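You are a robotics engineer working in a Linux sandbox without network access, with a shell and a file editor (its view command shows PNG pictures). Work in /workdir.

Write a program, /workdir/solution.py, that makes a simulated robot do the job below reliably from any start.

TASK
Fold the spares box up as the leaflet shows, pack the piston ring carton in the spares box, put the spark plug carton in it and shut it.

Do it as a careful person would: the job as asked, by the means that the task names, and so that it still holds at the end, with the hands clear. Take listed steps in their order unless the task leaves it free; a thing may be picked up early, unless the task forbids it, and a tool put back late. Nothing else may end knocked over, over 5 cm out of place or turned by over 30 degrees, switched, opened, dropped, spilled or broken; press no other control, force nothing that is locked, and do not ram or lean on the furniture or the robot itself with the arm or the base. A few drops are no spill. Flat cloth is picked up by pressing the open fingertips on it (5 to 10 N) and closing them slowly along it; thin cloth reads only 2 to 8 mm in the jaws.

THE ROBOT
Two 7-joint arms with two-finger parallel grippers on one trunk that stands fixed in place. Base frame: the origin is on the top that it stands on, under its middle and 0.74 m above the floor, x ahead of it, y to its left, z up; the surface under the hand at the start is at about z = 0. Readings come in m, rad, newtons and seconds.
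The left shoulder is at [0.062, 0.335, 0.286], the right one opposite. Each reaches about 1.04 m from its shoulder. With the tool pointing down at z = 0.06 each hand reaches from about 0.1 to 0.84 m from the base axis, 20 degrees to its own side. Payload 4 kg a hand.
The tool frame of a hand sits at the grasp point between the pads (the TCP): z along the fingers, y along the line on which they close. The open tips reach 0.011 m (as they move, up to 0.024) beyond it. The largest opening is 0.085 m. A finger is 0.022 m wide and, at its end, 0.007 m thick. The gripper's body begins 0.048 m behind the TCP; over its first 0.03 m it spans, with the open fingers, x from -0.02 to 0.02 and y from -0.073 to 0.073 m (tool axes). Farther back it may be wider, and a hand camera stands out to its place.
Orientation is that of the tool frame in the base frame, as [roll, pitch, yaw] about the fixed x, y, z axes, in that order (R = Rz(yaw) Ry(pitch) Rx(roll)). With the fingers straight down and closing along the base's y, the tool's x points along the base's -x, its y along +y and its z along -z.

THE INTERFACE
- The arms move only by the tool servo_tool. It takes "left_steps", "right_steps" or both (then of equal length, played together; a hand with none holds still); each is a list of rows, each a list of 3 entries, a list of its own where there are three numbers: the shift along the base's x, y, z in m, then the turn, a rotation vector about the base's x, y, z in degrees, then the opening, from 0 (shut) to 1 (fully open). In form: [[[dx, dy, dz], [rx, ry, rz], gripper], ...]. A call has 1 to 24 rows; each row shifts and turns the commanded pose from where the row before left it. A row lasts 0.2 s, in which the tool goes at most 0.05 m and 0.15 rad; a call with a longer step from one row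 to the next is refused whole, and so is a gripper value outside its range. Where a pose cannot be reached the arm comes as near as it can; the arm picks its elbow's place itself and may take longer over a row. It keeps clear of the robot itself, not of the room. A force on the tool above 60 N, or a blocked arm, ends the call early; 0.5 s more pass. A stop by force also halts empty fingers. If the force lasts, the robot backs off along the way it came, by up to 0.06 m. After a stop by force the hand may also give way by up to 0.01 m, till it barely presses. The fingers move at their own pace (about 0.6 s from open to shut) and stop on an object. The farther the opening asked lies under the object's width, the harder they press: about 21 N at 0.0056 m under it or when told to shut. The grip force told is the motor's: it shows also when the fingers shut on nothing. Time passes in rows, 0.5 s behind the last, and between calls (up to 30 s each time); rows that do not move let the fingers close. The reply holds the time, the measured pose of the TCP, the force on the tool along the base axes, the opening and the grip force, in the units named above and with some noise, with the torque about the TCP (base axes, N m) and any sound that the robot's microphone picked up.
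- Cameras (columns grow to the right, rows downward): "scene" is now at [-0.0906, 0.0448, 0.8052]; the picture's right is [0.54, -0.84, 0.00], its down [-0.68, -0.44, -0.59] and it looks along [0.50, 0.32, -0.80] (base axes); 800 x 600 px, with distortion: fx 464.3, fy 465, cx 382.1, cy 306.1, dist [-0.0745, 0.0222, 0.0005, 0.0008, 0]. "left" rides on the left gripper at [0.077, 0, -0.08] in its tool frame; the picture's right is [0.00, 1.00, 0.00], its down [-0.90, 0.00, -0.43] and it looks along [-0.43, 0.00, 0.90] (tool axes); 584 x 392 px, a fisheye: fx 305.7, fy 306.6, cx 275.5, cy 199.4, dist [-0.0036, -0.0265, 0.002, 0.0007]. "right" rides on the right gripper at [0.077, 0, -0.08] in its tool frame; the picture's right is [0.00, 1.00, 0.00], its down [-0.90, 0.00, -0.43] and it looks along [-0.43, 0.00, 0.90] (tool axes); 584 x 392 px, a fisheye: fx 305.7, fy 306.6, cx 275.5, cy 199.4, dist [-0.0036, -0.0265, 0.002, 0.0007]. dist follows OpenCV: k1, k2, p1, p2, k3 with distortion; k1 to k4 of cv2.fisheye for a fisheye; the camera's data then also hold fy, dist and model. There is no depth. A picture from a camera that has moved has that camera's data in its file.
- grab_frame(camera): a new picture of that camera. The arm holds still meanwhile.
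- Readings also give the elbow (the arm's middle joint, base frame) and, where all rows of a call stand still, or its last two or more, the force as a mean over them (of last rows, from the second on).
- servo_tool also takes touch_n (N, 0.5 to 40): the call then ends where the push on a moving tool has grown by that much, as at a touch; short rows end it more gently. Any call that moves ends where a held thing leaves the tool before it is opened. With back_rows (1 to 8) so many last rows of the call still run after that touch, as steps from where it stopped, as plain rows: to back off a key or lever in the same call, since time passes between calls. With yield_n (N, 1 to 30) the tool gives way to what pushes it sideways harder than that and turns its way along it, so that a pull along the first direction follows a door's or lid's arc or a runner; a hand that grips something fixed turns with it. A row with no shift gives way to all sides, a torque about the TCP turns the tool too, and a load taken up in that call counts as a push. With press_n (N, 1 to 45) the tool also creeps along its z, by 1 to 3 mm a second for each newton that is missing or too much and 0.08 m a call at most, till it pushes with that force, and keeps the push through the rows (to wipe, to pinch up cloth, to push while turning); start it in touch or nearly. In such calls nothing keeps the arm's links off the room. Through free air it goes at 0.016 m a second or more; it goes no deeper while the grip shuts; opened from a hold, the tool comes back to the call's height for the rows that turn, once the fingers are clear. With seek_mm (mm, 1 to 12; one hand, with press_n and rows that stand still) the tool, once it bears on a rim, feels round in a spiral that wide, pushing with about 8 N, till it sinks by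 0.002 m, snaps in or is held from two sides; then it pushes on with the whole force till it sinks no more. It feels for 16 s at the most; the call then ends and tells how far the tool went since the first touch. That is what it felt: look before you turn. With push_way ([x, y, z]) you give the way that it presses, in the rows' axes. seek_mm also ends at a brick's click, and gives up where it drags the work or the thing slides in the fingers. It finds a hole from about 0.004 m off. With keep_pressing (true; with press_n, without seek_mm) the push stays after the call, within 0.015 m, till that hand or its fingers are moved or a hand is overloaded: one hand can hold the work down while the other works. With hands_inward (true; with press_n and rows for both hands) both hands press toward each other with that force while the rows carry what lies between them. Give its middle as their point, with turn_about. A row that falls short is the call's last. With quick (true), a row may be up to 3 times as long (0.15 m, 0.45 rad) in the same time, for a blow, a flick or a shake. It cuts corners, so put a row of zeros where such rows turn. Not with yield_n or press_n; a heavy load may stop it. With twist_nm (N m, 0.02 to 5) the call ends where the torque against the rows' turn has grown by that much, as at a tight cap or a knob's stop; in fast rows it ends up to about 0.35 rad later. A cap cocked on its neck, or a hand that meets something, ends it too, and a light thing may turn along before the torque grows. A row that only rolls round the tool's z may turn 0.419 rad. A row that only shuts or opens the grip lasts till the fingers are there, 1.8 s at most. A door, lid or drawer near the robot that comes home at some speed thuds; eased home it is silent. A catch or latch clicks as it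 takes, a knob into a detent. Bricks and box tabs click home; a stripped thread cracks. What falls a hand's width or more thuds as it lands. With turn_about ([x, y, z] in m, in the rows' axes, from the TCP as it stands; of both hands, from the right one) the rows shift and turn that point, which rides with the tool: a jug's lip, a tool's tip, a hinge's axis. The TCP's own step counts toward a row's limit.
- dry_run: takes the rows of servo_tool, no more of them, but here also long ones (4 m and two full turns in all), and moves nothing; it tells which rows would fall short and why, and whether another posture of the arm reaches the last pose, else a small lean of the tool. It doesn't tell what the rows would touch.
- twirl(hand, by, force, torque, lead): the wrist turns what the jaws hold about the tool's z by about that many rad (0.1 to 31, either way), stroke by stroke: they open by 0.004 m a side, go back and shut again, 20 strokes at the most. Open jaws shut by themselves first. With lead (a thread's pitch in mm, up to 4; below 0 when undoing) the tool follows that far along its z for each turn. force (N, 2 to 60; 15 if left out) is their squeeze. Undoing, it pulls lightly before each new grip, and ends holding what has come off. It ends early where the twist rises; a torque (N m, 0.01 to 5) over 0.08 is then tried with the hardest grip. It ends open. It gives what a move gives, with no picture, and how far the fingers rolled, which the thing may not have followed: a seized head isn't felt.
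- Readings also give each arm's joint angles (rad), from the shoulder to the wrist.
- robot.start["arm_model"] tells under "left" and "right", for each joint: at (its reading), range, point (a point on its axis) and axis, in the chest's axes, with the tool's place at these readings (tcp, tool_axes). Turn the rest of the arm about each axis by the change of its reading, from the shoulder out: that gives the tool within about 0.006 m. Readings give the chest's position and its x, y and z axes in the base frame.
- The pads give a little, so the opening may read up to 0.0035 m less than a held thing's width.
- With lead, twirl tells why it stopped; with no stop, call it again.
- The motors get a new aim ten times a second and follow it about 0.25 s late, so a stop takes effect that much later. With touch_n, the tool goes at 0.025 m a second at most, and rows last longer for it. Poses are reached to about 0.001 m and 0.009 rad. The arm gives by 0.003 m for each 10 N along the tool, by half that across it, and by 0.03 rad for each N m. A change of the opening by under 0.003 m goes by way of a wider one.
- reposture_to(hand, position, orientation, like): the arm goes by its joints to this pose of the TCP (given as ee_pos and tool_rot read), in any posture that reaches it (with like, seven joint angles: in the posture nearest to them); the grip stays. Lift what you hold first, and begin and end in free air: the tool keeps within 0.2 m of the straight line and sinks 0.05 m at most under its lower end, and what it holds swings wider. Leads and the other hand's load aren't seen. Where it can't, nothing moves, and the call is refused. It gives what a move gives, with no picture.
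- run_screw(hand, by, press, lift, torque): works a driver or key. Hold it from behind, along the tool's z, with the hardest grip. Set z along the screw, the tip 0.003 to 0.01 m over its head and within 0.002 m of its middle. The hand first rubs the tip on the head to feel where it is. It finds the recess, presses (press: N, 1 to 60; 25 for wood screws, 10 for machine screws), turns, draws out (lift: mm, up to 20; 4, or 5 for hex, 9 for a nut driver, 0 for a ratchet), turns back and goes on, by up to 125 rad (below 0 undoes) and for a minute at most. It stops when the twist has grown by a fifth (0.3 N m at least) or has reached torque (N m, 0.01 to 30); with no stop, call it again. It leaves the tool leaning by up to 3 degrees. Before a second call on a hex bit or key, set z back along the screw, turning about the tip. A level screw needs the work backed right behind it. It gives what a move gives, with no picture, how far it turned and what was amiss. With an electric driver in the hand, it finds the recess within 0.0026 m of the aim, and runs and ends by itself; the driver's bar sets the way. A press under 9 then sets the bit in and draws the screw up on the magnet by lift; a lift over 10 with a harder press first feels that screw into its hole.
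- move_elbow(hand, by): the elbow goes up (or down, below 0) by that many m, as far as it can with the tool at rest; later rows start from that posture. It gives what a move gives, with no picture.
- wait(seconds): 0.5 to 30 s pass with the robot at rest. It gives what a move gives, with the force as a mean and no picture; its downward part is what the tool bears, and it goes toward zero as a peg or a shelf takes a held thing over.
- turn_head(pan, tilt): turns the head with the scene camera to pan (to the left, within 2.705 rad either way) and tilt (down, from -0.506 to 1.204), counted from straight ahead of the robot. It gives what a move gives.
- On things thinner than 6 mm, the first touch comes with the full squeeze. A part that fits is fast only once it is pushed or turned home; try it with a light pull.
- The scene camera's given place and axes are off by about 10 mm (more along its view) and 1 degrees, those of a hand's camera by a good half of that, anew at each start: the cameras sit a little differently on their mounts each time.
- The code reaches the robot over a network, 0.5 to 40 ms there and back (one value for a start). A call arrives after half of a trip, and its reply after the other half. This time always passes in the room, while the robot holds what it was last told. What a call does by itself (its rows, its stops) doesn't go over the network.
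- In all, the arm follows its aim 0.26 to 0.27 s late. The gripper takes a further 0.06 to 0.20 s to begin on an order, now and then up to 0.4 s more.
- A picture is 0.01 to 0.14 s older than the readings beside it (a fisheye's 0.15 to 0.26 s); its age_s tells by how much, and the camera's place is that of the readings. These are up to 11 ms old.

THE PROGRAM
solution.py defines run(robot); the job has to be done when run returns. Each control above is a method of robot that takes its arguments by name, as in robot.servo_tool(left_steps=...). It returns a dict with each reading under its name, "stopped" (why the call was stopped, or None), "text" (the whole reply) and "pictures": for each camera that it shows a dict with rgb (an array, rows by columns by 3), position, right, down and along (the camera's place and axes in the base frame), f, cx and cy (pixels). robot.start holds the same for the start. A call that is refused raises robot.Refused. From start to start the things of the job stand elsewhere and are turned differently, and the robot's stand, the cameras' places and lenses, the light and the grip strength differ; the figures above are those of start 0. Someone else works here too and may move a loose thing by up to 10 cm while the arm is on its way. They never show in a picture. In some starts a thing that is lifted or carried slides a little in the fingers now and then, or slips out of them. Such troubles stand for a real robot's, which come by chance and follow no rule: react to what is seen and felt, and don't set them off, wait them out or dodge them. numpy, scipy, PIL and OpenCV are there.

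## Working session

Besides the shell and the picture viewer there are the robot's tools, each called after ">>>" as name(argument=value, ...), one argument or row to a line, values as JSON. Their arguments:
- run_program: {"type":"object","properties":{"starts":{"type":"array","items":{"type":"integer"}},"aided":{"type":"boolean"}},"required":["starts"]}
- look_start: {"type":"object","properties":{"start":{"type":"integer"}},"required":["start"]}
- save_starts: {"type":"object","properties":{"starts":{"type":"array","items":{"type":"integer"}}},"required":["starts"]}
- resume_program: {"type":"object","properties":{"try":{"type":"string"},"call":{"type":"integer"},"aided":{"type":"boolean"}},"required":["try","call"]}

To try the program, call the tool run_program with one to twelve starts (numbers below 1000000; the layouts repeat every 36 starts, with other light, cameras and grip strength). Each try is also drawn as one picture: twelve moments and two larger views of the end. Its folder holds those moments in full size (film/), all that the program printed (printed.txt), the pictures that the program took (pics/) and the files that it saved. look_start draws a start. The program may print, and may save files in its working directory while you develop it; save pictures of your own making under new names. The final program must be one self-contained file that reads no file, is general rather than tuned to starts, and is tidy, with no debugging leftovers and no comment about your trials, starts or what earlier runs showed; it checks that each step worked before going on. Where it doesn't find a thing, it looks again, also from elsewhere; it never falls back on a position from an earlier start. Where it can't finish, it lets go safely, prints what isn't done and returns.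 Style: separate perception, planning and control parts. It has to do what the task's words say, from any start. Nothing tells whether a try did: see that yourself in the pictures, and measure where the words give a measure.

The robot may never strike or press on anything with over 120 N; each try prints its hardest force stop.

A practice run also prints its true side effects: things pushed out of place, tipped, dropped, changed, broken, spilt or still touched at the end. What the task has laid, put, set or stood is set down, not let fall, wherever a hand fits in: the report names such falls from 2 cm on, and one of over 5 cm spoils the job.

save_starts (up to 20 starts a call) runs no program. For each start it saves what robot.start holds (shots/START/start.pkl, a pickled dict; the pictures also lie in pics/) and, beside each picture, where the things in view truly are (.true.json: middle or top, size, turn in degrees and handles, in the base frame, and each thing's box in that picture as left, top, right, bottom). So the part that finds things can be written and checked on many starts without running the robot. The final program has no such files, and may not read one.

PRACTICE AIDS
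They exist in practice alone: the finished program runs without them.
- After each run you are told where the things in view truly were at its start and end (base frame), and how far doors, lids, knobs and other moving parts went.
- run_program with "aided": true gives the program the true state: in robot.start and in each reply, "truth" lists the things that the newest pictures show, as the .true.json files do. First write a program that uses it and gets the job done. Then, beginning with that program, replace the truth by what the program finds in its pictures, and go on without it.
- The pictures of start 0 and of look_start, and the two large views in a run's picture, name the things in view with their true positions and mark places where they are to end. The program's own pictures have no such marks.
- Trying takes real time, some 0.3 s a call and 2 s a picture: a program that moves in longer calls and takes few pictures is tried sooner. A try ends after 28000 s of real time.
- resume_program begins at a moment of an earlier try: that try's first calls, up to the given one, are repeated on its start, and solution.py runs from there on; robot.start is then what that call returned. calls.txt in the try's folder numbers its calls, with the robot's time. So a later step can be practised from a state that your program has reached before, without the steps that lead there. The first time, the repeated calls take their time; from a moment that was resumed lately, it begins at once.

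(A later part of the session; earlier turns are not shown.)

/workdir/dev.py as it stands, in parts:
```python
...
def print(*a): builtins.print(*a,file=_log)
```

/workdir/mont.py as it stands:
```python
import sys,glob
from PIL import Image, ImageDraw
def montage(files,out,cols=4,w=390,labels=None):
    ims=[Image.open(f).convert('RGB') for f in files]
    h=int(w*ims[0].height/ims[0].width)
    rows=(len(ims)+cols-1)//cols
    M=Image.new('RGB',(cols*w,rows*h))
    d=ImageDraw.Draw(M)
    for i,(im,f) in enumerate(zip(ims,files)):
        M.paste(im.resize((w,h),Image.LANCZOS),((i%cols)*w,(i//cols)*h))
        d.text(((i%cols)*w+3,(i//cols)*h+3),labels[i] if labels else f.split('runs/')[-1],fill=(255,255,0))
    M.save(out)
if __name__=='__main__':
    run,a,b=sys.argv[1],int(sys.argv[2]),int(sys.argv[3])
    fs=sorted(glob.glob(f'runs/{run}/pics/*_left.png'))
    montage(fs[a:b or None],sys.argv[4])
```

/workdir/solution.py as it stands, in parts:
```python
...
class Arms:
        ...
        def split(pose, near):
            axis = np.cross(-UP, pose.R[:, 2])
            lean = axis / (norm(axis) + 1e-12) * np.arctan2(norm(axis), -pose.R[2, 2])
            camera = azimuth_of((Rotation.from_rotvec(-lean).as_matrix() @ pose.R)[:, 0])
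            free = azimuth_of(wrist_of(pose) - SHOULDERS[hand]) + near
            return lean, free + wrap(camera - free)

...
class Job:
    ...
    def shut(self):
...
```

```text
truly, at the start (base frame, m): spares box middle [0.061, -0.174, 0.002], turned 179.0 degrees; piston ring carton middle [0.118, 0.08, 0.009], turned 126.0 degrees; spares box inside top [0.061, -0.176, 0.003], turned 179.0 degrees; spark plug carton middle [0.044, 0.241, 0.011], turned -25.0 degrees; idle screw middle [0.433, -0.502, 0.079], turned to 180.0 degrees (shut 0.0, open 540.0); pilot jet middle [0.445, -0.465, 0.083], turned -70.0 degrees; throttle lever middle [0.42, -0.493, 0.047], turned to -0.0 degrees (shut 0.0, open 75.0); choke knob middle [0.398, -0.468, 0.054], slid to 0.0 (shut 0.0, open 0.013); stripped carburettor middle [0.443, -0.458, 0.046], turned -70.0 degrees; box leaflet middle [0.351, 0.041, 0.133], turned -101.0 degrees; float pin middle [0.503, -0.574, 0.001], turned -37.0 degrees; float bowl middle [0.522, -0.646, 0.02], turned -48.0 degrees; jet needle middle [0.52, -0.539, 0.001], turned -44.0 degrees; fallen leaf middle [0.434, -0.702, 0.001], turned -120.0 degrees; oily cotton waste middle [0.317, -0.384, 0.016]; bowl screw middle [0.51, -0.387, 0.003], turned 9.0 degrees
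truly, at the end (base frame, m): spares box middle [0.604, 0.313, 0.002], turned 45.0 degrees; spares box inside top [0.603, 0.314, 0.003], turned 45.0 degrees; box leaflet middle [0.363, 0.041, 0.133], turned -101.0 degrees; idle screw middle [0.433, -0.502, 0.079], turned to 180.0 degrees (shut 0.0, open 540.0); stripped carburettor middle [0.443, -0.458, 0.046], turned -70.0 degrees; choke knob middle [0.398, -0.468, 0.054], slid to 0.0 (shut 0.0, open 0.013); twin float middle [0.504, -0.351, 0.009], turned -67.0 degrees; throttle lever middle [0.42, -0.493, 0.047], turned to -0.0 degrees (shut 0.0, open 75.0); diaphragm cover middle [0.564, -0.34, 0.009], turned -80.0 degrees; plunger nut middle [0.478, -0.314, 0.006], turned -125.0 degrees; spares box left lid wing middle [0.543, 0.258, 0.034], turned to 90.8 degrees (shut 90.0, open 0.0); slide spring middle [0.559, -0.288, 0.008], turned 17.0 degrees; spares box left side middle [0.542, 0.252, 0.027], turned to 89.3 degrees (shut 90.0, open 0.0); main jet middle [0.528, -0.269, 0.004], turned 4.0 degrees; printed wrapper middle [0.542, -0.287, 0.0], its own corners [[0.388, -0.261, 0.006], [0.511, -0.44, 0.0], [0.696, -0.313, 0.004], [0.573, -0.134, 0.007]], 100% lying open; fallen leaf middle [0.623, -0.337, 0.002], turned -115.0 degrees
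truly, parts that move: idle screw turns from 0 (shut) to 540 (open) degrees: 180 at the start, 180 to 180 on the way, 180 at the end; throttle lever turns from 0 (shut) to 75 (open) degrees: -0 at the start, -0 to -0 on the way, -0 at the end; choke knob slides from 0 (shut) to 13 (open) mm: 0 at the start, 0 to 0 on the way, 0 at the end; spares box left front ear turns from 90 (shut) to 0 (open) degrees: -0 at the start, -25 to 167.5 on the way, 89.6 at the end; spares box left side turns from 90 (shut) to 0 (open) degrees: -0 at the start, -0 to 145.2 on the way, 89.3 at the end; spares box left back ear turns from 90 (shut) to 0 (open) degrees: 0 at the start, -25 to 168 on the way, 89.4 at the end; spares box left lid wing turns from 90 (shut) to 0 (open) degrees: 0 at the start, 0 to 154.9 on the way, 90.8 at the end; spares box back wall turns from 90 (shut) to 0 (open) degrees: -0 at the start, -0.1 to 90.5 on the way, 87.5 at the end
The spares box is folded, packed and shut.

start 1129: the program ran to its end; ended at 753 s after 326 calls; force stops 0; side effects: none; picture: runs/072_start1129/film.png
truly, at the start (base frame, m): spares box middle [0.346, 0.274, 0.002], turned 49.0 degrees; piston ring carton middle [0.608, 0.089, 0.009], turned -91.0 degrees; spares box inside top [0.344, 0.275, 0.003], turned 49.0 degrees; spark plug carton middle [0.697, 0.143, 0.011], turned 152.0 degrees; bottle cap middle [0.587, -0.615, 0.194], turned 135.0 degrees; solvent bottle middle [0.587, -0.615, 0.099], turned 135.0 degrees; spares box right back ear middle [0.347, 0.422, 0.002], turned to 0.0 degrees (shut 90.0, open 0.0); spares box right side middle [0.42, 0.358, 0.002], turned to -0.0 degrees (shut 90.0, open 0.0); spares box right lid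 wing middle [0.269, 0.477, 0.002], turned to 0.0 degrees (shut 90.0, open 0.0); spares box right front ear middle [0.493, 0.293, 0.002], turned to -0.0 degrees (shut 90.0, open 0.0); wash pan middle [0.75, -0.453, 0.051], turned 135.0 degrees; spares box back wall middle [0.273, 0.338, 0.002], turned to -0.0 degrees (shut 90.0, open 0.0); spares box lid middle [0.204, 0.399, 0.002], turned to 0.0 degrees (shut 90.0, open 0.0); spares box front wall middle [0.419, 0.21, 0.002], turned to -0.0 degrees (shut 90.0, open 0.0)
truly, at the end (base frame, m): spares box middle [0.516, 0.223, 0.002], turned 45.0 degrees; pebble middle [0.52, -0.042, 0.002], turned -175.0 degrees; sweet wrapper middle [0.514, -0.065, 0.0], its own corners [[0.527, -0.048, 0.0], [0.492, -0.067, 0.0], [0.5, -0.082, 0.0], [0.535, -0.064, 0.0]], 100% lying open; spares box back wall middle [0.464, 0.275, 0.027], turned to 87.5 degrees (shut 90.0, open 0.0); spares box left back ear middle [0.426, 0.231, 0.027], turned to 89.5 degrees (shut 90.0, open 0.0); spares box lid middle [0.511, 0.229, 0.053], turned to 91.8 degrees (shut 90.0, open 0.0); spares box wall top middle [0.564, 0.175, 0.053], turned to 81.1 degrees (shut 90.0, open 0.0); fallen leaf middle [0.785, -0.036, 0.002], turned 18.0 degrees; spares box left lid wing middle [0.455, 0.168, 0.034], turned to 90.4 degrees (shut 90.0, open 0.0); spares box front wall middle [0.567, 0.173, 0.027], turned to 89.5 degrees (shut 90.0, open 0.0); spares box inner wall middle [0.562, 0.178, 0.028], turned to 98.0 degrees (shut 90.0, open 0.0); spares box lid flap middle [0.558, 0.181, 0.033], turned to 87.8 degrees (shut 90.0, open 0.0); spares box left side middle [0.454, 0.162, 0.027], turned to 89.2 degrees (shut 90.0, open 0.0); spares box right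 lid wing middle [0.571, 0.284, 0.034], turned to 89.3 degrees (shut 90.0, open 0.0); fallen leaf middle [0.768, 0.073, 0.002], turned 100.0 degrees; spares box right side middle [0.577, 0.285, 0.027], turned to 89.9 degrees (shut 90.0, open 0.0)
truly, parts that move: spares box right back ear turns from 90 (shut) to 0 (open) degrees: 0 at the start, -23.6 to 170.7 on the way, 89.4 at the end; spares box right side turns from 90 (shut) to 0 (open) degrees: -0 at the start, -0 to 144.7 on the way, 89.9 at the end; spares box right lid wing turns from 90 (shut) to 0 (open) degrees: 0 at the start, 0 to 151.8 on the way, 89.3 at the end; spares box right front ear turns from 90 (shut) to 0 (open) degrees: -0 at the start, -23.7 to 168.5 on the way, 89.6 at the end; spares box back wall turns from 90 (shut) to 0 (open) degrees: -0 at the start, -0.1 to 90.5 on the way, 87.5 at the end; spares box lid turns from 90 (shut) to 0 (open) degrees: 0 at the start, -0.5 to 91.8 on the way, 91.8 at the end; spares box front wall turns from 90 (shut) to 0 (open) degrees: -0 at the start, -0 to 90.6 on the way, 89.5 at the end; spares box left side turns from 90 (shut) to 0 (open) degrees: -0 at the start, -0 to 143.7 on the way, 89.2 at the end
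The spares box is folded, packed and shut.

start 1130: the program ran to its end; ended at 752 s after 315 calls; force stops 0; side effects: none; picture: runs/072_start1130/film.png
truly, at the start (base frame, m): spares box middle [0.421, 0.282, 0.002], turned 48.0 degrees; piston ring carton middle [0.58, 0.014, 0.009], turned 60.0 degrees; spares box inside top [0.42, 0.283, 0.003], turned 48.0 degrees; spark plug carton middle [0.673, 0.068, 0.011], turned 50.0 degrees; pebble middle [0.52, -0.042, 0.002], turned -175.0 degrees; sweet wrapper middle [0.514, -0.065, 0.0], its own corners [[0.527, -0.048, 0.0], [0.492, -0.067, 0.0], [0.5, -0.082, 0.0], [0.535, -0.064, 0.0]], 100% lying open; spares box right side middle [0.496, 0.365, 0.002], turned to -0.0 degrees (shut 90.0, open 0.0); spares box left front ear middle [0.419, 0.133, 0.002], turned to -0.0 degrees (shut 90.0, open 0.0); spares box right back ear middle [0.424, 0.43, 0.002], turned to 0.0 degrees (shut 90.0, open 0.0); box leaflet middle [0.201, 0.045, 0.133], turned 132.0 degrees; spares box back wall middle [0.349, 0.347, 0.002], turned to -0.0 degrees (shut 90.0, open 0.0); spares box right front ear middle [0.569, 0.3, 0.002], turned to -0.0 degrees (shut 90.0, open 0.0); spares box inner wall middle [0.536, 0.178, 0.002], turned to -0.0 degrees (shut 90.0, open 0.0); spares box right lid wing middle [0.346, 0.486, 0.002], turned to 0.0 degrees (shut 90.0, open 0.0); spares box front wall middle [0.494, 0.217, 0.002], turned to -0.0 degrees (shut 90.0, open 0.0); spares box wall top middle [0.515, 0.197, 0.002], turned to -0.0 degrees (shut 90.0, open 0.0)
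truly, at the end (base frame, m): spares box middle [0.516, 0.222, 0.002], turned 44.0 degrees; pebble middle [0.52, -0.042, 0.002], turned -175.0 degrees; sweet wrapper middle [0.514, -0.065, 0.0], its own corners [[0.527, -0.048, 0.0], [0.492, -0.067, 0.0], [0.5, -0.082, 0.0], [0.535, -0.064, 0.0]], 100% lying open; spares box back wall middle [0.465, 0.274, 0.027], turned to 87.5 degrees (shut 90.0, open 0.0); spares box left back ear middle [0.426, 0.23, 0.027], turned to 89.5 degrees (shut 90.0, open 0.0); spares box lid middle [0.511, 0.227, 0.053], turned to 91.9 degrees (shut 90.0, open 0.0); spares box wall top middle [0.564, 0.173, 0.053], turned to 81.1 degrees (shut 90.0, open 0.0); fallen leaf middle [0.785, -0.036, 0.002], turned 18.0 degrees; spares box left lid wing middle [0.455, 0.168, 0.034], turned to 91.1 degrees (shut 90.0, open 0.0); spares box front wall middle [0.566, 0.17, 0.027], turned to 89.5 degrees (shut 90.0, open 0.0); spares box inner wall middle [0.561, 0.175, 0.028], turned to 98.0 degrees (shut 90.0, open 0.0); spares box lid flap middle [0.558, 0.179, 0.033], turned to 87.7 degrees (shut 90.0, open 0.0); spares box left side middle [0.454, 0.161, 0.027], turned to 89.2 degrees (shut 90.0, open 0.0); spares box right lid wing middle [0.572, 0.282, 0.034], turned to 89.2 degrees (shut 90.0, open 0.0); fallen leaf middle [0.768, 0.073, 0.002], turned 100.0 degrees; spares box right side middle [0.578, 0.282, 0.027], turned to 89.2 degrees (shut 90.0, open 0.0)
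truly, parts that move: spares box right side turns from 90 (shut) to 0 (open) degrees: -0 at the start, -0 to 144.1 on the way, 89.2 at the end; spares box left front ear turns from 90 (shut) to 0 (open) degrees: -0 at the start, -22.6 to 167.3 on the way, 89.6 at the end; spares box right back ear turns from 90 (shut) to 0 (open) degrees: 0 at the start, -22 to 168 on the way, 89.4 at the end; spares box back wall turns from 90 (shut) to 0 (open) degrees: -0 at the start, -0.1 to 90.5 on the way, 87.5 at the end; spares box right front ear turns from 90 (shut) to 0 (open) degrees: -0 at the start, -22.1 to 165.9 on the way, 89.6 at the end; spares box inner wall turns from 90 (shut) to 0 (open) degrees: -0 at the start, -1.6 to 107.7 on the way, 98 at the end; spares box right lid wing turns from 90 (shut) to 0 (open) degrees: 0 at the start, 0 to 151.8 on the way, 89.2 at the end; spares box front wall turns from 90 (shut) to 0 (open) degrees: -0 at the start, -0.1 to 90.6 on the way, 89.5 at the end
The spares box is folded, packed and shut.

start 1132: the program ran to its end; ended at 707 s after 308 calls; force stops 0; side effects: none; picture: runs/072_start1132/film.png
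truly, at the start (base frame, m): spares box middle [0.35, 0.321, 0.002], turned 20.0 degrees; piston ring carton middle [0.511, 0.099, 0.009], turned 106.0 degrees; spares box inside top [0.349, 0.323, 0.003], turned 20.0 degrees; spark plug carton middle [0.631, 0.057, 0.011], turned -47.0 degrees; bottle cap middle [0.587, -0.615, 0.194], turned 135.0 degrees; solvent bottle middle [0.587, -0.615, 0.099], turned 135.0 degrees; spares box right back ear middle [0.423, 0.45, 0.002], turned to 0.0 degrees (shut 90.0, open 0.0); spares box right lid wing middle [0.381, 0.536, 0.002], turned to 0.0 degrees (shut 90.0, open 0.0); spares box back wall middle [0.317, 0.413, 0.002], turned to -0.0 degrees (shut 90.0, open 0.0); spares box right side middle [0.455, 0.359, 0.002], turned to -0.0 degrees (shut 90.0, open 0.0); spares box lid middle [0.286, 0.5, 0.002], turned to 0.0 degrees (shut 90.0, open 0.0); wash pan middle [0.75, -0.453, 0.051], turned 135.0 degrees; spares box lid flap middle [0.257, 0.582, 0.002], turned to 0.0 degrees (shut 90.0, open 0.0); spares box right front ear middle [0.488, 0.267, 0.002], turned to -0.0 degrees (shut 90.0, open 0.0); spares box left back ear middle [0.212, 0.375, 0.002], turned to 0.0 degrees (shut 90.0, open 0.0); spares box left lid wing middle [0.19, 0.469, 0.002], turned to 0.0 degrees (shut 90.0, open 0.0)
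truly, at the end (base frame, m): spares box inside top [0.515, 0.224, 0.003], turned 45.0 degrees; pebble middle [0.52, -0.042, 0.002], turned -175.0 degrees; sweet wrapper middle [0.514, -0.065, 0.0], its own corners [[0.527, -0.048, 0.0], [0.492, -0.067, 0.0], [0.5, -0.082, 0.0], [0.535, -0.064, 0.0]], 100% lying open; spares box back wall middle [0.465, 0.275, 0.027], turned to 87.5 degrees (shut 90.0, open 0.0); spares box lid middle [0.511, 0.228, 0.053], turned to 92.2 degrees (shut 90.0, open 0.0); spares box wall top middle [0.565, 0.174, 0.053], turned to 80.7 degrees (shut 90.0, open 0.0); spares box left lid wing middle [0.455, 0.168, 0.034], turned to 90.1 degrees (shut 90.0, open 0.0); fallen leaf middle [0.785, -0.036, 0.002], turned 18.0 degrees; spares box front wall middle [0.567, 0.172, 0.027], turned to 89.5 degrees (shut 90.0, open 0.0); spares box inner wall middle [0.562, 0.177, 0.028], turned to 98.4 degrees (shut 90.0, open 0.0); spares box left side middle [0.455, 0.162, 0.027], turned to 89.4 degrees (shut 90.0, open 0.0); spares box lid flap middle [0.559, 0.18, 0.032], turned to 87.5 degrees (shut 90.0, open 0.0); spares box right lid wing middle [0.572, 0.284, 0.034], turned to 88.7 degrees (shut 90.0, open 0.0); fallen leaf middle [0.768, 0.073, 0.002], turned 100.0 degrees; spares box right side middle [0.578, 0.284, 0.027], turned to 89.8 degrees (shut 90.0, open 0.0); box leaflet middle [0.219, 0.046, 0.133], turned 136.0 degrees
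truly, parts that move: spares box right back ear turns from 90 (shut) to 0 (open) degrees: 0 at the start, -25.8 to 166.8 on the way, 89.4 at the end; spares box right lid wing turns from 90 (shut) to 0 (open) degrees: 0 at the start, 0 to 150.7 on the way, 88.7 at the end; spares box back wall turns from 90 (shut) to 0 (open) degrees: -0 at the start, -0.1 to 90.5 on the way, 87.5 at the end; spares box right side turns from 90 (shut) to 0 (open) degrees: -0 at the start, -0 to 145.5 on the way, 89.8 at the end; spares box lid turns from 90 (shut) to 0 (open) degrees: 0 at the start, -1 to 92.2 on the way, 92.2 at the end; spares box lid flap turns from 90 (shut) to 0 (open) degrees: 0 at the start, 0 to 108.5 on the way, 87.5 at the end; spares box right front ear turns from 90 (shut) to 0 (open) degrees: -0 at the start, -25.8 to 170.1 on the way, 89.6 at the end; spares box left back ear turns from 90 (shut) to 0 (open) degrees: 0 at the start, -26.6 to 165.5 on the way, 89.4 at the end
The spares box is folded, packed and shut.

start 1133: the program ran to its end; ended at 713 s after 309 calls; force stops 0; side effects: none; picture: runs/072_start1133/film.png
truly, at the start (base frame, m): spares box middle [0.321, 0.301, 0.002], turned 31.0 degrees; piston ring carton middle [0.547, 0.115, 0.009], turned -1.0 degrees; spares box inside top [0.32, 0.302, 0.003], turned 31.0 degrees; spark plug carton middle [0.675, 0.007, 0.011], turned 64.0 degrees; bottle cap middle [0.587, -0.615, 0.194], turned 135.0 degrees; solvent bottle middle [0.587, -0.615, 0.099], turned 135.0 degrees; spares box right side middle [0.418, 0.358, 0.002], turned to -0.0 degrees (shut 90.0, open 0.0); spares box right back ear middle [0.369, 0.441, 0.002], turned to 0.0 degrees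 (shut 90.0, open 0.0); spares box right front ear middle [0.467, 0.274, 0.002], turned to -0.0 degrees (shut 90.0, open 0.0); spares box right lid wing middle [0.311, 0.518, 0.002], turned to 0.0 degrees (shut 90.0, open 0.0); spares box back wall middle [0.272, 0.385, 0.002], turned to -0.0 degrees (shut 90.0, open 0.0); spares box front wall middle [0.371, 0.217, 0.002], turned to -0.0 degrees (shut 90.0, open 0.0); spares box lid middle [0.225, 0.464, 0.002], turned to 0.0 degrees (shut 90.0, open 0.0); spares box wall top middle [0.385, 0.192, 0.002], turned to -0.0 degrees (shut 90.0, open 0.0); wash pan middle [0.75, -0.453, 0.051], turned 135.0 degrees; spares box inner wall middle [0.4, 0.168, 0.002], turned to -0.0 degrees (shut 90.0, open 0.0)
truly, at the end (base frame, m): spares box middle [0.515, 0.225, 0.002], turned 45.0 degrees; pebble middle [0.52, -0.042, 0.002], turned -175.0 degrees; sweet wrapper middle [0.514, -0.065, 0.0], its own corners [[0.527, -0.048, 0.0], [0.492, -0.067, 0.0], [0.5, -0.082, 0.0], [0.535, -0.064, 0.0]], 100% lying open; spares box back wall middle [0.464, 0.276, 0.027], turned to 87.4 degrees (shut 90.0, open 0.0); spares box lid middle [0.51, 0.23, 0.053], turned to 91.8 degrees (shut 90.0, open 0.0); spares box wall top middle [0.564, 0.176, 0.053], turned to 80.9 degrees (shut 90.0, open 0.0); spares box left lid wing middle [0.455, 0.17, 0.034], turned to 90.5 degrees (shut 90.0, open 0.0); fallen leaf middle [0.785, -0.036, 0.002], turned 18.0 degrees; spares box front wall middle [0.566, 0.174, 0.027], turned to 89.5 degrees (shut 90.0, open 0.0); spares box left side middle [0.454, 0.163, 0.027], turned to 89.2 degrees (shut 90.0, open 0.0); spares box right lid wing middle [0.571, 0.286, 0.034], turned to 88.0 degrees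 (shut 90.0, open 0.0); spares box inner wall middle [0.561, 0.179, 0.028], turned to 98.2 degrees (shut 90.0, open 0.0); spares box lid flap middle [0.558, 0.182, 0.033], turned to 87.8 degrees (shut 90.0, open 0.0); fallen leaf middle [0.768, 0.073, 0.002], turned 100.0 degrees; spares box right side middle [0.577, 0.286, 0.027], turned to 89.5 degrees (shut 90.0, open 0.0); box leaflet middle [0.215, 0.046, 0.133], turned 131.0 degrees
truly, parts that move: spares box right side turns from 90 (shut) to 0 (open) degrees: -0 at the start, -0 to 145.6 on the way, 89.5 at the end; spares box right back ear turns from 90 (shut) to 0 (open) degrees: 0 at the start, -26.2 to 165.4 on the way, 89.4 at the end; spares box right front ear turns from 90 (shut) to 0 (open) degrees: -0 at the start, -26.2 to 165.6 on the way, 89.6 at the end; spares box right lid wing turns from 90 (shut) to 0 (open) degrees: 0 at the start, 0 to 149.1 on the way, 88 at the end; spares box back wall turns from 90 (shut) to 0 (open) degrees: -0 at the start, -0.2 to 90.5 on the way, 87.4 at the end; spares box front wall turns from 90 (shut) to 0 (open) degrees: -0 at the start, -0 to 90.6 on the way, 89.5 at the end; spares box lid turns from 90 (shut) to 0 (open) degrees: 0 at the start, -0.4 to 91.8 on the way, 91.8 at the end; spares box wall top turns from 90 (shut) to 0 (open) degrees: -0 at the start, -0 to 97.7 on the way, 80.9 at the end
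The spares box is folded, packed and shut.

start 1137: the program ran to its end; ended at 752 s after 329 calls; force stops 0; side effects: none; picture: runs/072_start1137/film.png
truly, at the start (base frame, m): spares box middle [0.326, 0.321, 0.002], turned 21.0 degrees; piston ring carton middle [0.535, 0.078, 0.009], turned -27.0 degrees; spares box inside top [0.325, 0.323, 0.003], turned 21.0 degrees; spark plug carton middle [0.539, 0.204, 0.011], turned -156.0 degrees; box leaflet middle [0.211, 0.055, 0.133], turned 130.0 degrees; spares box right lid wing middle [0.351, 0.537, 0.002], turned to 0.0 degrees (shut 90.0, open 0.0); spares box inner wall middle [0.382, 0.177, 0.002], turned to -0.0 degrees (shut 90.0, open 0.0); spares box right back ear middle [0.395, 0.452, 0.002], turned to 0.0 degrees (shut 90.0, open 0.0); spares box wall top middle [0.372, 0.204, 0.002], turned to -0.0 degrees (shut 90.0, open 0.0); spares box front wall middle [0.361, 0.231, 0.002], turned to -0.0 degrees (shut 90.0, open 0.0); spares box left front ear middle [0.257, 0.19, 0.002], turned to -0.0 degrees (shut 90.0, open 0.0); pebble middle [0.52, -0.042, 0.002], turned -175.0 degrees; sweet wrapper middle [0.514, -0.065, 0.0], its own corners [[0.527, -0.048, 0.0], [0.492, -0.067, 0.0], [0.5, -0.082, 0.0], [0.535, -0.064, 0.0]], 100% lying open; spares box lid middle [0.257, 0.498, 0.002], turned to 0.0 degrees (shut 90.0, open 0.0); spares box right side middle [0.431, 0.362, 0.002], turned to -0.0 degrees (shut 90.0, open 0.0); spares box lid flap middle [0.226, 0.579, 0.002], turned to 0.0 degrees (shut 90.0, open 0.0)
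truly, at the end (base frame, m): spares box middle [0.513, 0.226, 0.002], turned 45.0 degrees; pebble middle [0.52, -0.042, 0.002], turned -175.0 degrees; sweet wrapper middle [0.514, -0.065, 0.0], its own corners [[0.527, -0.048, 0.0], [0.492, -0.067, 0.0], [0.5, -0.082, 0.0], [0.535, -0.064, 0.0]], 100% lying open; spares box back wall middle [0.461, 0.277, 0.027], turned to 87.5 degrees (shut 90.0, open 0.0); spares box lid middle [0.508, 0.231, 0.053], turned to 91.8 degrees (shut 90.0, open 0.0); spares box left back ear middle [0.423, 0.233, 0.027], turned to 89.6 degrees (shut 90.0, open 0.0); spares box wall top middle [0.561, 0.178, 0.053], turned to 81.0 degrees (shut 90.0, open 0.0); spares box left lid wing middle [0.452, 0.171, 0.034], turned to 90.5 degrees (shut 90.0, open 0.0); fallen leaf middle [0.785, -0.036, 0.002], turned 18.0 degrees; spares box front wall middle [0.564, 0.175, 0.027], turned to 89.5 degrees (shut 90.0, open 0.0); spares box left side middle [0.451, 0.165, 0.027], turned to 89.2 degrees (shut 90.0, open 0.0); spares box right lid wing middle [0.568, 0.287, 0.034], turned to 89.4 degrees (shut 90.0, open 0.0); spares box inner wall middle [0.559, 0.18, 0.028], turned to 98.1 degrees (shut 90.0, open 0.0); spares box lid flap middle [0.555, 0.183, 0.033], turned to 87.8 degrees (shut 90.0, open 0.0); fallen leaf middle [0.768, 0.073, 0.002], turned 100.0 degrees; spares box right side middle [0.574, 0.287, 0.027], turned to 89.7 degrees (shut 90.0, open 0.0)
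truly, parts that move: spares box right lid wing turns from 90 (shut) to 0 (open) degrees: 0 at the start, 0 to 151.9 on the way, 89.4 at the end; spares box inner wall turns from 90 (shut) to 0 (open) degrees: -0 at the start, -0.2 to 108.9 on the way, 98.1 at the end; spares box right back ear turns from 90 (shut) to 0 (open) degrees: 0 at the start, -27.5 to 164.7 on the way, 89.4 at the end; spares box wall top turns from 90 (shut) to 0 (open) degrees: -0 at the start, -0 to 96.4 on the way, 81 at the end; spares box front wall turns from 90 (shut) to 0 (open) degrees: -0 at the start, -0 to 90.6 on the way, 89.5 at the end; spares box left front ear turns from 90 (shut) to 0 (open) degrees: -0 at the start, -24.4 to 164.9 on the way, 89.6 at the end; spares box lid turns from 90 (shut) to 0 (open) degrees: 0 at the start, -0.4 to 91.8 on the way, 91.8 at the end; spares box right side turns from 90 (shut) to 0 (open) degrees: -0 at the start, -0 to 146.1 on the way, 89.7 at the end
The spares box is folded, packed and shut.

start 1138: the program ran to its end; ended at 707 s after 305 calls; force stops 0; side effects: none; picture: runs/072_start1138/film.png
truly, at the start (base frame, m): spares box middle [0.327, 0.364, 0.002], turned 31.0 degrees; piston ring carton middle [0.451, 0.102, 0.009], turned 69.0 degrees; spares box inside top [0.326, 0.365, 0.003], turned 31.0 degrees; spark plug carton middle [0.545, 0.046, 0.011], turned 9.0 degrees; box leaflet middle [0.237, 0.03, 0.133], turned 140.0 degrees; spares box right back ear middle [0.373, 0.504, 0.002], turned to 0.0 degrees (shut 90.0, open 0.0); spares box right lid wing middle [0.315, 0.581, 0.002], turned to 0.0 degrees (shut 90.0, open 0.0); pebble middle [0.52, -0.042, 0.002], turned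 -175.0 degrees; spares box right side middle [0.423, 0.421, 0.002], turned to -0.0 degrees (shut 90.0, open 0.0); sweet wrapper middle [0.514, -0.065, 0.0], its own corners [[0.527, -0.048, 0.0], [0.492, -0.067, 0.0], [0.5, -0.082, 0.0], [0.535, -0.064, 0.0]], 100% lying open; spares box inner wall middle [0.406, 0.231, 0.002], turned to -0.0 degrees (shut 90.0, open 0.0); spares box left front ear middle [0.281, 0.223, 0.002], turned to -0.0 degrees (shut 90.0, open 0.0); spares box wall top middle [0.391, 0.255, 0.002], turned to -0.0 degrees (shut 90.0, open 0.0); spares box back wall middle [0.277, 0.447, 0.002], turned to -0.0 degrees (shut 90.0, open 0.0); spares box front wall middle [0.377, 0.28, 0.002], turned to -0.0 degrees (shut 90.0, open 0.0); spares box lid middle [0.23, 0.526, 0.002], turned to -0.0 degrees (shut 90.0, open 0.0)
truly, at the end (base frame, m): spares box middle [0.514, 0.224, 0.002], turned 46.0 degrees; pebble middle [0.52, -0.042, 0.002], turned -175.0 degrees; sweet wrapper middle [0.514, -0.065, 0.0], its own corners [[0.527, -0.048, 0.0], [0.492, -0.067, 0.0], [0.5, -0.082, 0.0], [0.535, -0.064, 0.0]], 100% lying open; spares box back wall middle [0.463, 0.275, 0.027], turned to 87.4 degrees (shut 90.0, open 0.0); spares box lid middle [0.509, 0.229, 0.054], turned to 91.3 degrees (shut 90.0, open 0.0); spares box wall top middle [0.563, 0.176, 0.053], turned to 80.9 degrees (shut 90.0, open 0.0); spares box left lid wing middle [0.455, 0.168, 0.035], turned to 90.6 degrees (shut 90.0, open 0.0); fallen leaf middle [0.785, -0.036, 0.002], turned 18.0 degrees; spares box front wall middle [0.566, 0.173, 0.027], turned to 89.5 degrees (shut 90.0, open 0.0); spares box left side middle [0.454, 0.162, 0.027], turned to 89.5 degrees (shut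 90.0, open 0.0); spares box right lid wing middle [0.569, 0.285, 0.035], turned to 89.8 degrees (shut 90.0, open 0.0); spares box lid flap middle [0.557, 0.182, 0.034], turned to 88.3 degrees (shut 90.0, open 0.0); spares box inner wall middle [0.561, 0.178, 0.028], turned to 98.2 degrees (shut 90.0, open 0.0); fallen leaf middle [0.768, 0.073, 0.002], turned 100.0 degrees; spares box right side middle [0.575, 0.286, 0.027], turned to 89.6 degrees (shut 90.0, open 0.0); box leaflet middle [0.237, 0.03, 0.133], turned 140.0 degrees
truly, parts that move: spares box right back ear turns from 90 (shut) to 0 (open) degrees: 0 at the start, -24.5 to 168.4 on the way, 89.4 at the end; spares box right lid wing turns from 90 (shut) to 0 (open) degrees: 0 at the start, 0 to 153.7 on the way, 89.8 at the end; spares box right side turns from 90 (shut) to 0 (open) degrees: -0 at the start, -0 to 145 on the way, 89.6 at the end; spares box inner wall turns from 90 (shut) to 0 (open) degrees: -0 at the start, -1.2 to 108.7 on the way, 98.2 at the end; spares box left front ear turns from 90 (shut) to 0 (open) degrees: -0 at the start, -23.1 to 165.2 on the way, 89.6 at the end; spares box wall top turns from 90 (shut) to 0 (open) degrees: -0 at the start, -0 to 98 on the way, 80.9 at the end; spares box back wall turns from 90 (shut) to 0 (open) degrees: -0 at the start, -0.3 to 90.5 on the way, 87.4 at the end; spares box front wall turns from 90 (shut) to 0 (open) degrees: -0 at the start, -0 to 90.6 on the way, 89.5 at the end
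The spares box is folded, packed and shut.

start 1143: the program ran to its end; ended at 718 s after 314 calls; force stops 0; side effects: none; picture: runs/072_start1143/film.png
truly, at the start (base frame, m): spares box middle [0.341, 0.297, 0.002], turned 62.0 degrees; piston ring carton middle [0.626, 0.065, 0.009], turned 148.0 degrees; spares box inside top [0.339, 0.298, 0.003], turned 62.0 degrees; spark plug carton middle [0.538, 0.134, 0.011], turned 40.0 degrees; box leaflet middle [0.21, 0.042, 0.133], turned 130.0 degrees; spares box right side middle [0.394, 0.396, 0.002], turned to -0.0 degrees (shut 90.0, open 0.0); spares box right back ear middle [0.308, 0.441, 0.002], turned to 0.0 degrees (shut 90.0, open 0.0); spares box left front ear middle [0.374, 0.152, 0.002], turned to -0.0 degrees (shut 90.0, open 0.0); spares box right front ear middle [0.48, 0.35, 0.002], turned to -0.0 degrees (shut 90.0, open 0.0); sweet wrapper middle [0.514, -0.065, 0.0], its own corners [[0.527, -0.048, 0.0], [0.492, -0.067, 0.0], [0.5, -0.082, 0.0], [0.535, -0.064, 0.0]], 100% lying open; spares box right lid wing middle [0.219, 0.477, 0.002], turned to 0.0 degrees (shut 90.0, open 0.0); spares box back wall middle [0.255, 0.343, 0.002], turned to -0.0 degrees (shut 90.0, open 0.0); spares box left side middle [0.288, 0.198, 0.002], turned to -0.0 degrees (shut 90.0, open 0.0); spares box front wall middle [0.427, 0.251, 0.002], turned to -0.0 degrees (shut 90.0, open 0.0); spares box lid middle [0.174, 0.386, 0.002], turned to 0.0 degrees (shut 90.0, open 0.0); spares box wall top middle [0.452, 0.238, 0.002], turned to -0.0 degrees (shut 90.0, open 0.0)
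truly, at the end (base frame, m): spares box middle [0.514, 0.224, 0.002], turned 45.0 degrees; spares box inside top [0.513, 0.225, 0.003], turned 45.0 degrees; pebble middle [0.52, -0.042, 0.002], turned -175.0 degrees; sweet wrapper middle [0.514, -0.065, 0.0], its own corners [[0.527, -0.048, 0.0], [0.492, -0.067, 0.0], [0.5, -0.082, 0.0], [0.535, -0.064, 0.0]], 100% lying open; spares box back wall middle [0.463, 0.276, 0.027], turned to 87.6 degrees (shut 90.0, open 0.0); spares box left back ear middle [0.424, 0.232, 0.027], turned to 89.4 degrees (shut 90.0, open 0.0); spares box lid middle [0.509, 0.229, 0.052], turned to 93.3 degrees (shut 90.0, open 0.0); spares box wall top middle [0.562, 0.175, 0.053], turned to 81.5 degrees (shut 90.0, open 0.0); fallen leaf middle [0.785, -0.036, 0.002], turned 18.0 degrees; spares box left lid wing middle [0.453, 0.17, 0.032], turned to 90.7 degrees (shut 90.0, open 0.0); spares box front wall middle [0.564, 0.173, 0.027], turned to 89.5 degrees (shut 90.0, open 0.0); spares box left side middle [0.452, 0.163, 0.027], turned to 89.5 degrees (shut 90.0, open 0.0); spares box right lid wing middle [0.57, 0.285, 0.032], turned to 88.1 degrees (shut 90.0, open 0.0); spares box inner wall middle [0.559, 0.178, 0.028], turned to 97.6 degrees (shut 90.0, open 0.0); spares box lid flap middle [0.556, 0.181, 0.03], turned to 86.5 degrees (shut 90.0, open 0.0); fallen leaf middle [0.768, 0.073, 0.002], turned 100.0 degrees
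truly, parts that move: spares box right side turns from 90 (shut) to 0 (open) degrees: -0 at the start, -0 to 144.8 on the way, 89.5 at the end; spares box right back ear turns from 90 (shut) to 0 (open) degrees: 0 at the start, -23.9 to 168.4 on the way, 89.4 at the end; spares box left front ear turns from 90 (shut) to 0 (open) degrees: -0 at the start, -27.1 to 167.4 on the way, 89.6 at the end; spares box right front ear turns from 90 (shut) to 0 (open) degrees: -0 at the start, -23.9 to 166.4 on the way, 89.6 at the end; spares box right lid wing turns from 90 (shut) to 0 (open) degrees: 0 at the start, 0 to 149.7 on the way, 88.1 at the end; spares box back wall turns from 90 (shut) to 0 (open) degrees: -0 at the start, -0.1 to 90.5 on the way, 87.6 at the end; spares box left side turns from 90 (shut) to 0 (open) degrees: -0 at the start, -0 to 145.9 on the way, 89.5 at the end; spares box front wall turns from 90 (shut) to 0 (open) degrees: -0 at the start, -0 to 90.6 on the way, 89.5 at the end
The spares box is folded, packed and shut.

start 1144: the program ran to its end; ended at 679 s after 290 calls; force stops 0; side effects: none; picture: runs/072_start1144/film.png
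truly, at the start (base frame, m): spares box middle [0.383, 0.322, 0.002], turned 33.0 degrees; piston ring carton middle [0.506, 0.046, 0.009], turned 19.0 degrees; spares box inside top [0.382, 0.323, 0.003], turned 33.0 degrees; spark plug carton middle [0.63, 0.096, 0.011], turned -171.0 degrees; bottle cap middle [0.587, -0.615, 0.194], turned 135.0 degrees; solvent bottle middle [0.587, -0.615, 0.099], turned 135.0 degrees; spares box right back ear middle [0.425, 0.463, 0.002], turned to 0.0 degrees (shut 90.0, open 0.0); spares box right lid wing middle [0.364, 0.538, 0.002], turned to 0.0 degrees (shut 90.0, open 0.0); spares box right side middle [0.477, 0.382, 0.002], turned to -0.0 degrees (shut 90.0, open 0.0); wash pan middle [0.75, -0.453, 0.051], turned 135.0 degrees; spares box back wall middle [0.33, 0.404, 0.002], turned to -0.0 degrees (shut 90.0, open 0.0); spares box lid middle [0.281, 0.481, 0.002], turned to -0.0 degrees (shut 90.0, open 0.0); spares box right front ear middle [0.53, 0.3, 0.002], turned to -0.0 degrees (shut 90.0, open 0.0); spares box lid flap middle [0.234, 0.555, 0.002], turned to 0.0 degrees (shut 90.0, open 0.0); spares box front wall middle [0.435, 0.24, 0.002], turned to -0.0 degrees (shut 90.0, open 0.0); spares box left lid wing middle [0.194, 0.429, 0.002], turned to 0.0 degrees (shut 90.0, open 0.0)
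truly, at the end (base frame, m): spares box middle [0.513, 0.225, 0.002], turned 45.0 degrees; pebble middle [0.52, -0.042, 0.002], turned -175.0 degrees; sweet wrapper middle [0.514, -0.065, 0.0], its own corners [[0.527, -0.048, 0.0], [0.492, -0.067, 0.0], [0.5, -0.082, 0.0], [0.535, -0.064, 0.0]], 100% lying open; spares box back wall middle [0.461, 0.276, 0.027], turned to 87.4 degrees (shut 90.0, open 0.0); spares box lid middle [0.508, 0.23, 0.054], turned to 91.2 degrees (shut 90.0, open 0.0); spares box left back ear middle [0.423, 0.232, 0.027], turned to 89.5 degrees (shut 90.0, open 0.0); spares box wall top middle [0.561, 0.176, 0.053], turned to 81.1 degrees (shut 90.0, open 0.0); fallen leaf middle [0.785, -0.036, 0.002], turned 18.0 degrees; spares box left lid wing middle [0.452, 0.17, 0.035], turned to 90.5 degrees (shut 90.0, open 0.0); spares box front wall middle [0.563, 0.174, 0.027], turned to 89.5 degrees (shut 90.0, open 0.0); spares box right lid wing middle [0.569, 0.285, 0.035], turned to 88.4 degrees (shut 90.0, open 0.0); spares box left side middle [0.451, 0.164, 0.027], turned to 89.1 degrees (shut 90.0, open 0.0); spares box lid flap middle [0.555, 0.182, 0.035], turned to 88.3 degrees (shut 90.0, open 0.0); spares box inner wall middle [0.558, 0.179, 0.028], turned to 98.0 degrees (shut 90.0, open 0.0); fallen leaf middle [0.768, 0.073, 0.002], turned 100.0 degrees; spares box right side middle [0.574, 0.286, 0.027], turned to 89.4 degrees (shut 90.0, open 0.0)
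truly, parts that move: spares box right back ear turns from 90 (shut) to 0 (open) degrees: 0 at the start, -18.7 to 165.7 on the way, 89.4 at the end; spares box right lid wing turns from 90 (shut) to 0 (open) degrees: 0 at the start, 0 to 150.5 on the way, 88.4 at the end; spares box right side turns from 90 (shut) to 0 (open) degrees: -0 at the start, -0 to 142.9 on the way, 89.4 at the end; spares box back wall turns from 90 (shut) to 0 (open) degrees: -0 at the start, -0.1 to 90.5 on the way, 87.4 at the end; spares box lid turns from 90 (shut) to 0 (open) degrees: -0 at the start, -0.5 to 91.2 on the way, 91.2 at the end; spares box right front ear turns from 90 (shut) to 0 (open) degrees: -0 at the start, -18.8 to 168.9 on the way, 89.6 at the end; spares box lid flap turns from 90 (shut) to 0 (open) degrees: 0 at the start, 0 to 106.8 on the way, 88.3 at the end; spares box front wall turns from 90 (shut) to 0 (open) degrees: -0 at the start, -0 to 90.6 on the way, 89.5 at the end
The spares box is folded, packed and shut.
```

```bash
cd /workdir; cp -r src src_072; python3 - <<'E'
import glob,sys,json
sys.path.insert(0,'/workdir')
from mont import montage
ds=sorted(glob.glob('/workdir/runs/072_*'))
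for d in ds:
    L=[l.split() for l in open(d+'/calls.txt')]
    s=''.join({'grab_frame':'G','servo_tool':'.','reposture_to':'','turn_head':'H','move_elbow':'e','wait':'w','dry_run':'d'}.get(l[3],'?') for l in L)
    import re
    print(d[-4:],re.sub(r'\.+',lambda m:str(len(m.group())),s).replace('G',' '))
pk=[];sh=[]
for d in ds:
    fs=sorted(glob.glob(d+'/pics/*_left.png'))
    L=[l.split() for l in open(d+'/calls.txt')]
    names=[l[3] for l in L]; w=max(i for i,n in enumerate(names) if n=='wait')
    after=names[w:].count('grab_frame')
    pk.append(fs[-after-1]); sh.append(fs[-after])
montage(pk,'/tmp/packed.png',w=330); montage(sh,'/tmp/shut.png',w=330)
E
```

```text
1129  3 1 1 1 1 1 1 1 9 8 8w3 1 5 7 8w3 7 10 5 16 6 17 5 30 1 5 8 9w3 6 7w3 9 7w3 7 7w4 3 4 4 1 4 4 13w4 
1130  3 1 1 1 1 9 7w3 1 5 6 8w3 4 16 6 17 4 21 4 32 1 5 8 7w3 6 7w3 8 6w3 7 7w4 3 5 4 1 4 4 13w4 
1132  3 1 1 1 1 1 1 1 8 9 8w3 1 5 7 8w3 5 16 7 17 4 32 1 5 7 9w3 6 7w3 9 6w3 8 7w4 2 4 4 1 4 4 13w4 
1133  3 1 1 1 1 1 1 1 8 8 8w3 1 5 6 7w3 6 16 6 17 4 31 1 5 9 9w3 7 7w3 9 6w3 7 7w4 3 4 4 2 4 4 13w4 
1137  3 1 1 1 1 1 1 1 8 1 1 1 8 9 8w3 1 5 6 8w3 5 16 7 18 4 31 1 5 8 7w3 6 7w3 8 6w3 7 7w4 2 7 1 4 4 1 4 4 13w4 
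1138  3 1 1 1 1 1 1 1 8 10 8w3 1 5 7 7w3 5 16 6 17 4 31 1 5 8 9w3 6 8w3 8 6w3 7 7w4 2 4 4 1 4 4 13w4 
1143  3 1 1 1 1 1 1 1 9 8 8w3 1 5 7 7w3 4 16 6 17 5 31 1 5 8 7w3 6 7w3 8 7w3 8 7w4 2 1 4 4 1 6 1 4 4 13w4 
1144  3 1 1 1 1 10 8w3 1 5 7 8w3 5 16 6 17 4 30 1 5 7 9w3 6 7w3 8 6w3 8 7w4 2 4 4 1 4 4 13w4 
1192  1 3 1 1 2 2 13 2 1 1 1 1 1 1 1 1 8 6 6 8 7 8 6 2 1 1 1 9 8 6 6 8 8w4 1 6 7 7w3 4 16 6 17 4 30 1 5 8 7w3 6 7w3 8 6w3 7 7w4 2 4 4 1 9 4 4 13w4 5 2 13 
1228  1 3 1 1 2 2 13 2 1 1 1 1 1 1 1 1 8 6 6 8 7 6 8 2 1 1 1 9 7 6 6 8 8w3 1 6 7 7w3 5 16 6 17 4 30 1 5 8 8w3 6 7w3 9 6w3 7 7w4 2 4 4 1 9 4 4 13w4 5 2 13 
1264  1 3 1 1 2 2 10 1 13 2 1 1 1 1 1 1 1 1 8 6 6 7 8 6 8 7 6 8 6 8 8w3 1 6 7 8w3 5 16 6 17 4 31 1 5 9 7w3 6 7w3 8 6w3 7 7w4 2 4 4 1 9 4 4 13w4 5 2 13 
1300  1 3 1 1 2 2 13 2 1 1 1 1 1 1 1 1 8 6 6 8 6 6 8 8 7 6 6 6 6 8 8w3 1 6 7 7w3 4 16 7 17 4 32 1 5 8 7w3 7 7w3 8 6w3 7 7w4 2 6 1 4 4 1 9 4 4 13w4 5 2 13 
```

View /tmp/packed.png

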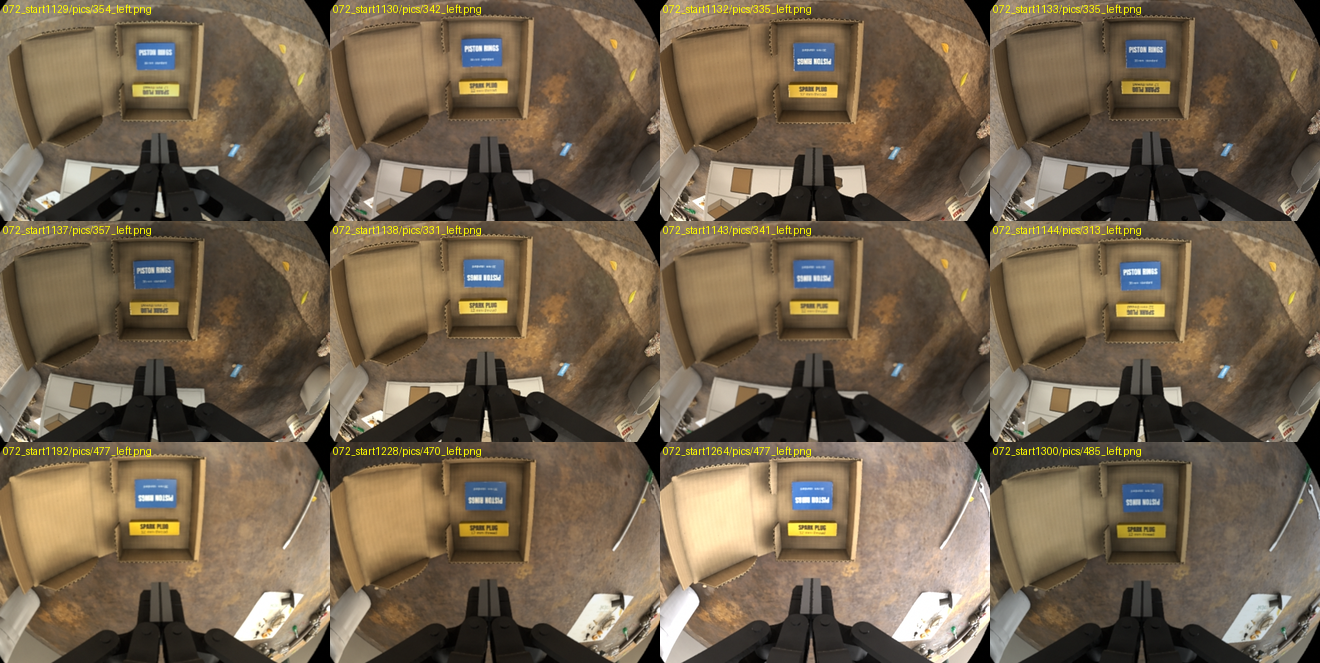

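View /tmp/shut.png

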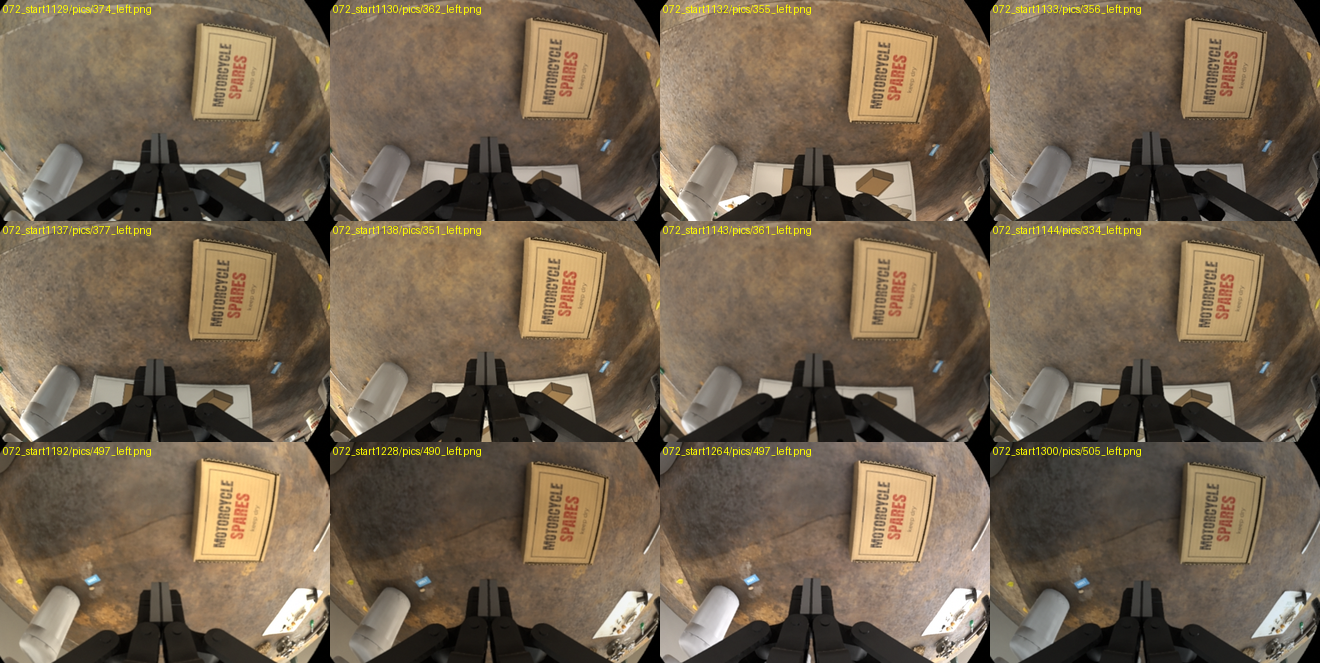

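```bash
cd /workdir; python3 - <<'E'
import glob,sys,json
sys.path.insert(0,'/workdir')
from mont import montage
def P(s): return sorted(glob.glob(f'/workdir/runs/072_start{s}/pics/*_left.png'))
fs=P(1137)[-10:-6]+P(1143)[-7:-3]+P(1300)[-14:-10]
a=P(1130); print([f[-12:-9] for f in a]); fs+=a[14:18]
b=sorted(glob.glob('/workdir/runs/072_start1264/pics/*.png')); print([f.split('/')[-1] for f in b[:16]])
montage(fs,'/tmp/m.png',w=330)
E
sed -n 1,48p runs/072_start1264/calls.txt | tr '\n' ';' | sed 's/servo_tool//g'
```

```text
['000', '009', '012', '016', '018', '021', '035', '052', '055', '063', '072', '087', '093', '113', '121', '142', '148', '173', '179', '215', '217', '224', '234', '247', '254', '267', '277', '290', '299', '313', '317', '324', '329', '331', '336', '342', '362']
['000_left.png', '000_right.png', '000_scene.png', '001_scene.png', '003_scene.png', '009_left.png', '011_left.png', '015_left.png', '020_left.png', '025_left.png', '040_scene.png', '044_left.png', '062_left.png', '066_left.png', '068_left.png', '072_left.png']
1 0.1 s grab_frame;2 2.5 s ;3 2.5 s grab_frame;4 9.2 s ;5 11.7 s ;6 16.3 s ;7 16.3 s grab_frame;8 20.5 s ;9 20.5 s grab_frame;10 22.9 s ;11 24.8 s reposture_to;12 24.9 s grab_frame;13 30.4 s ;14 31.7 s ;15 33.1 s reposture_to;16 33.1 s grab_frame;17 38.8 s ;18 41.6 s ;19 43.6 s reposture_to;20 43.6 s grab_frame;21 44.7 s ;22 48.7 s ;23 51.0 s ;24 52.4 s ;25 54.8 s ;26 55.6 s ;27 59.5 s ;28 60.3 s ;29 61.0 s ;30 66.4 s ;31 66.4 s grab_frame;32 72.6 s ;33 73.5 s reposture_to;34 73.6 s grab_frame;35 74.7 s ;36 78.7 s ;37 81.0 s ;38 82.3 s ;39 84.3 s ;40 86.2 s ;41 88.2 s ;42 90.0 s ;43 91.7 s ;44 95.5 s ;45 97.2 s ;46 98.5 s ;47 100.0 s ;48 100.0 s grab_frame;
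```

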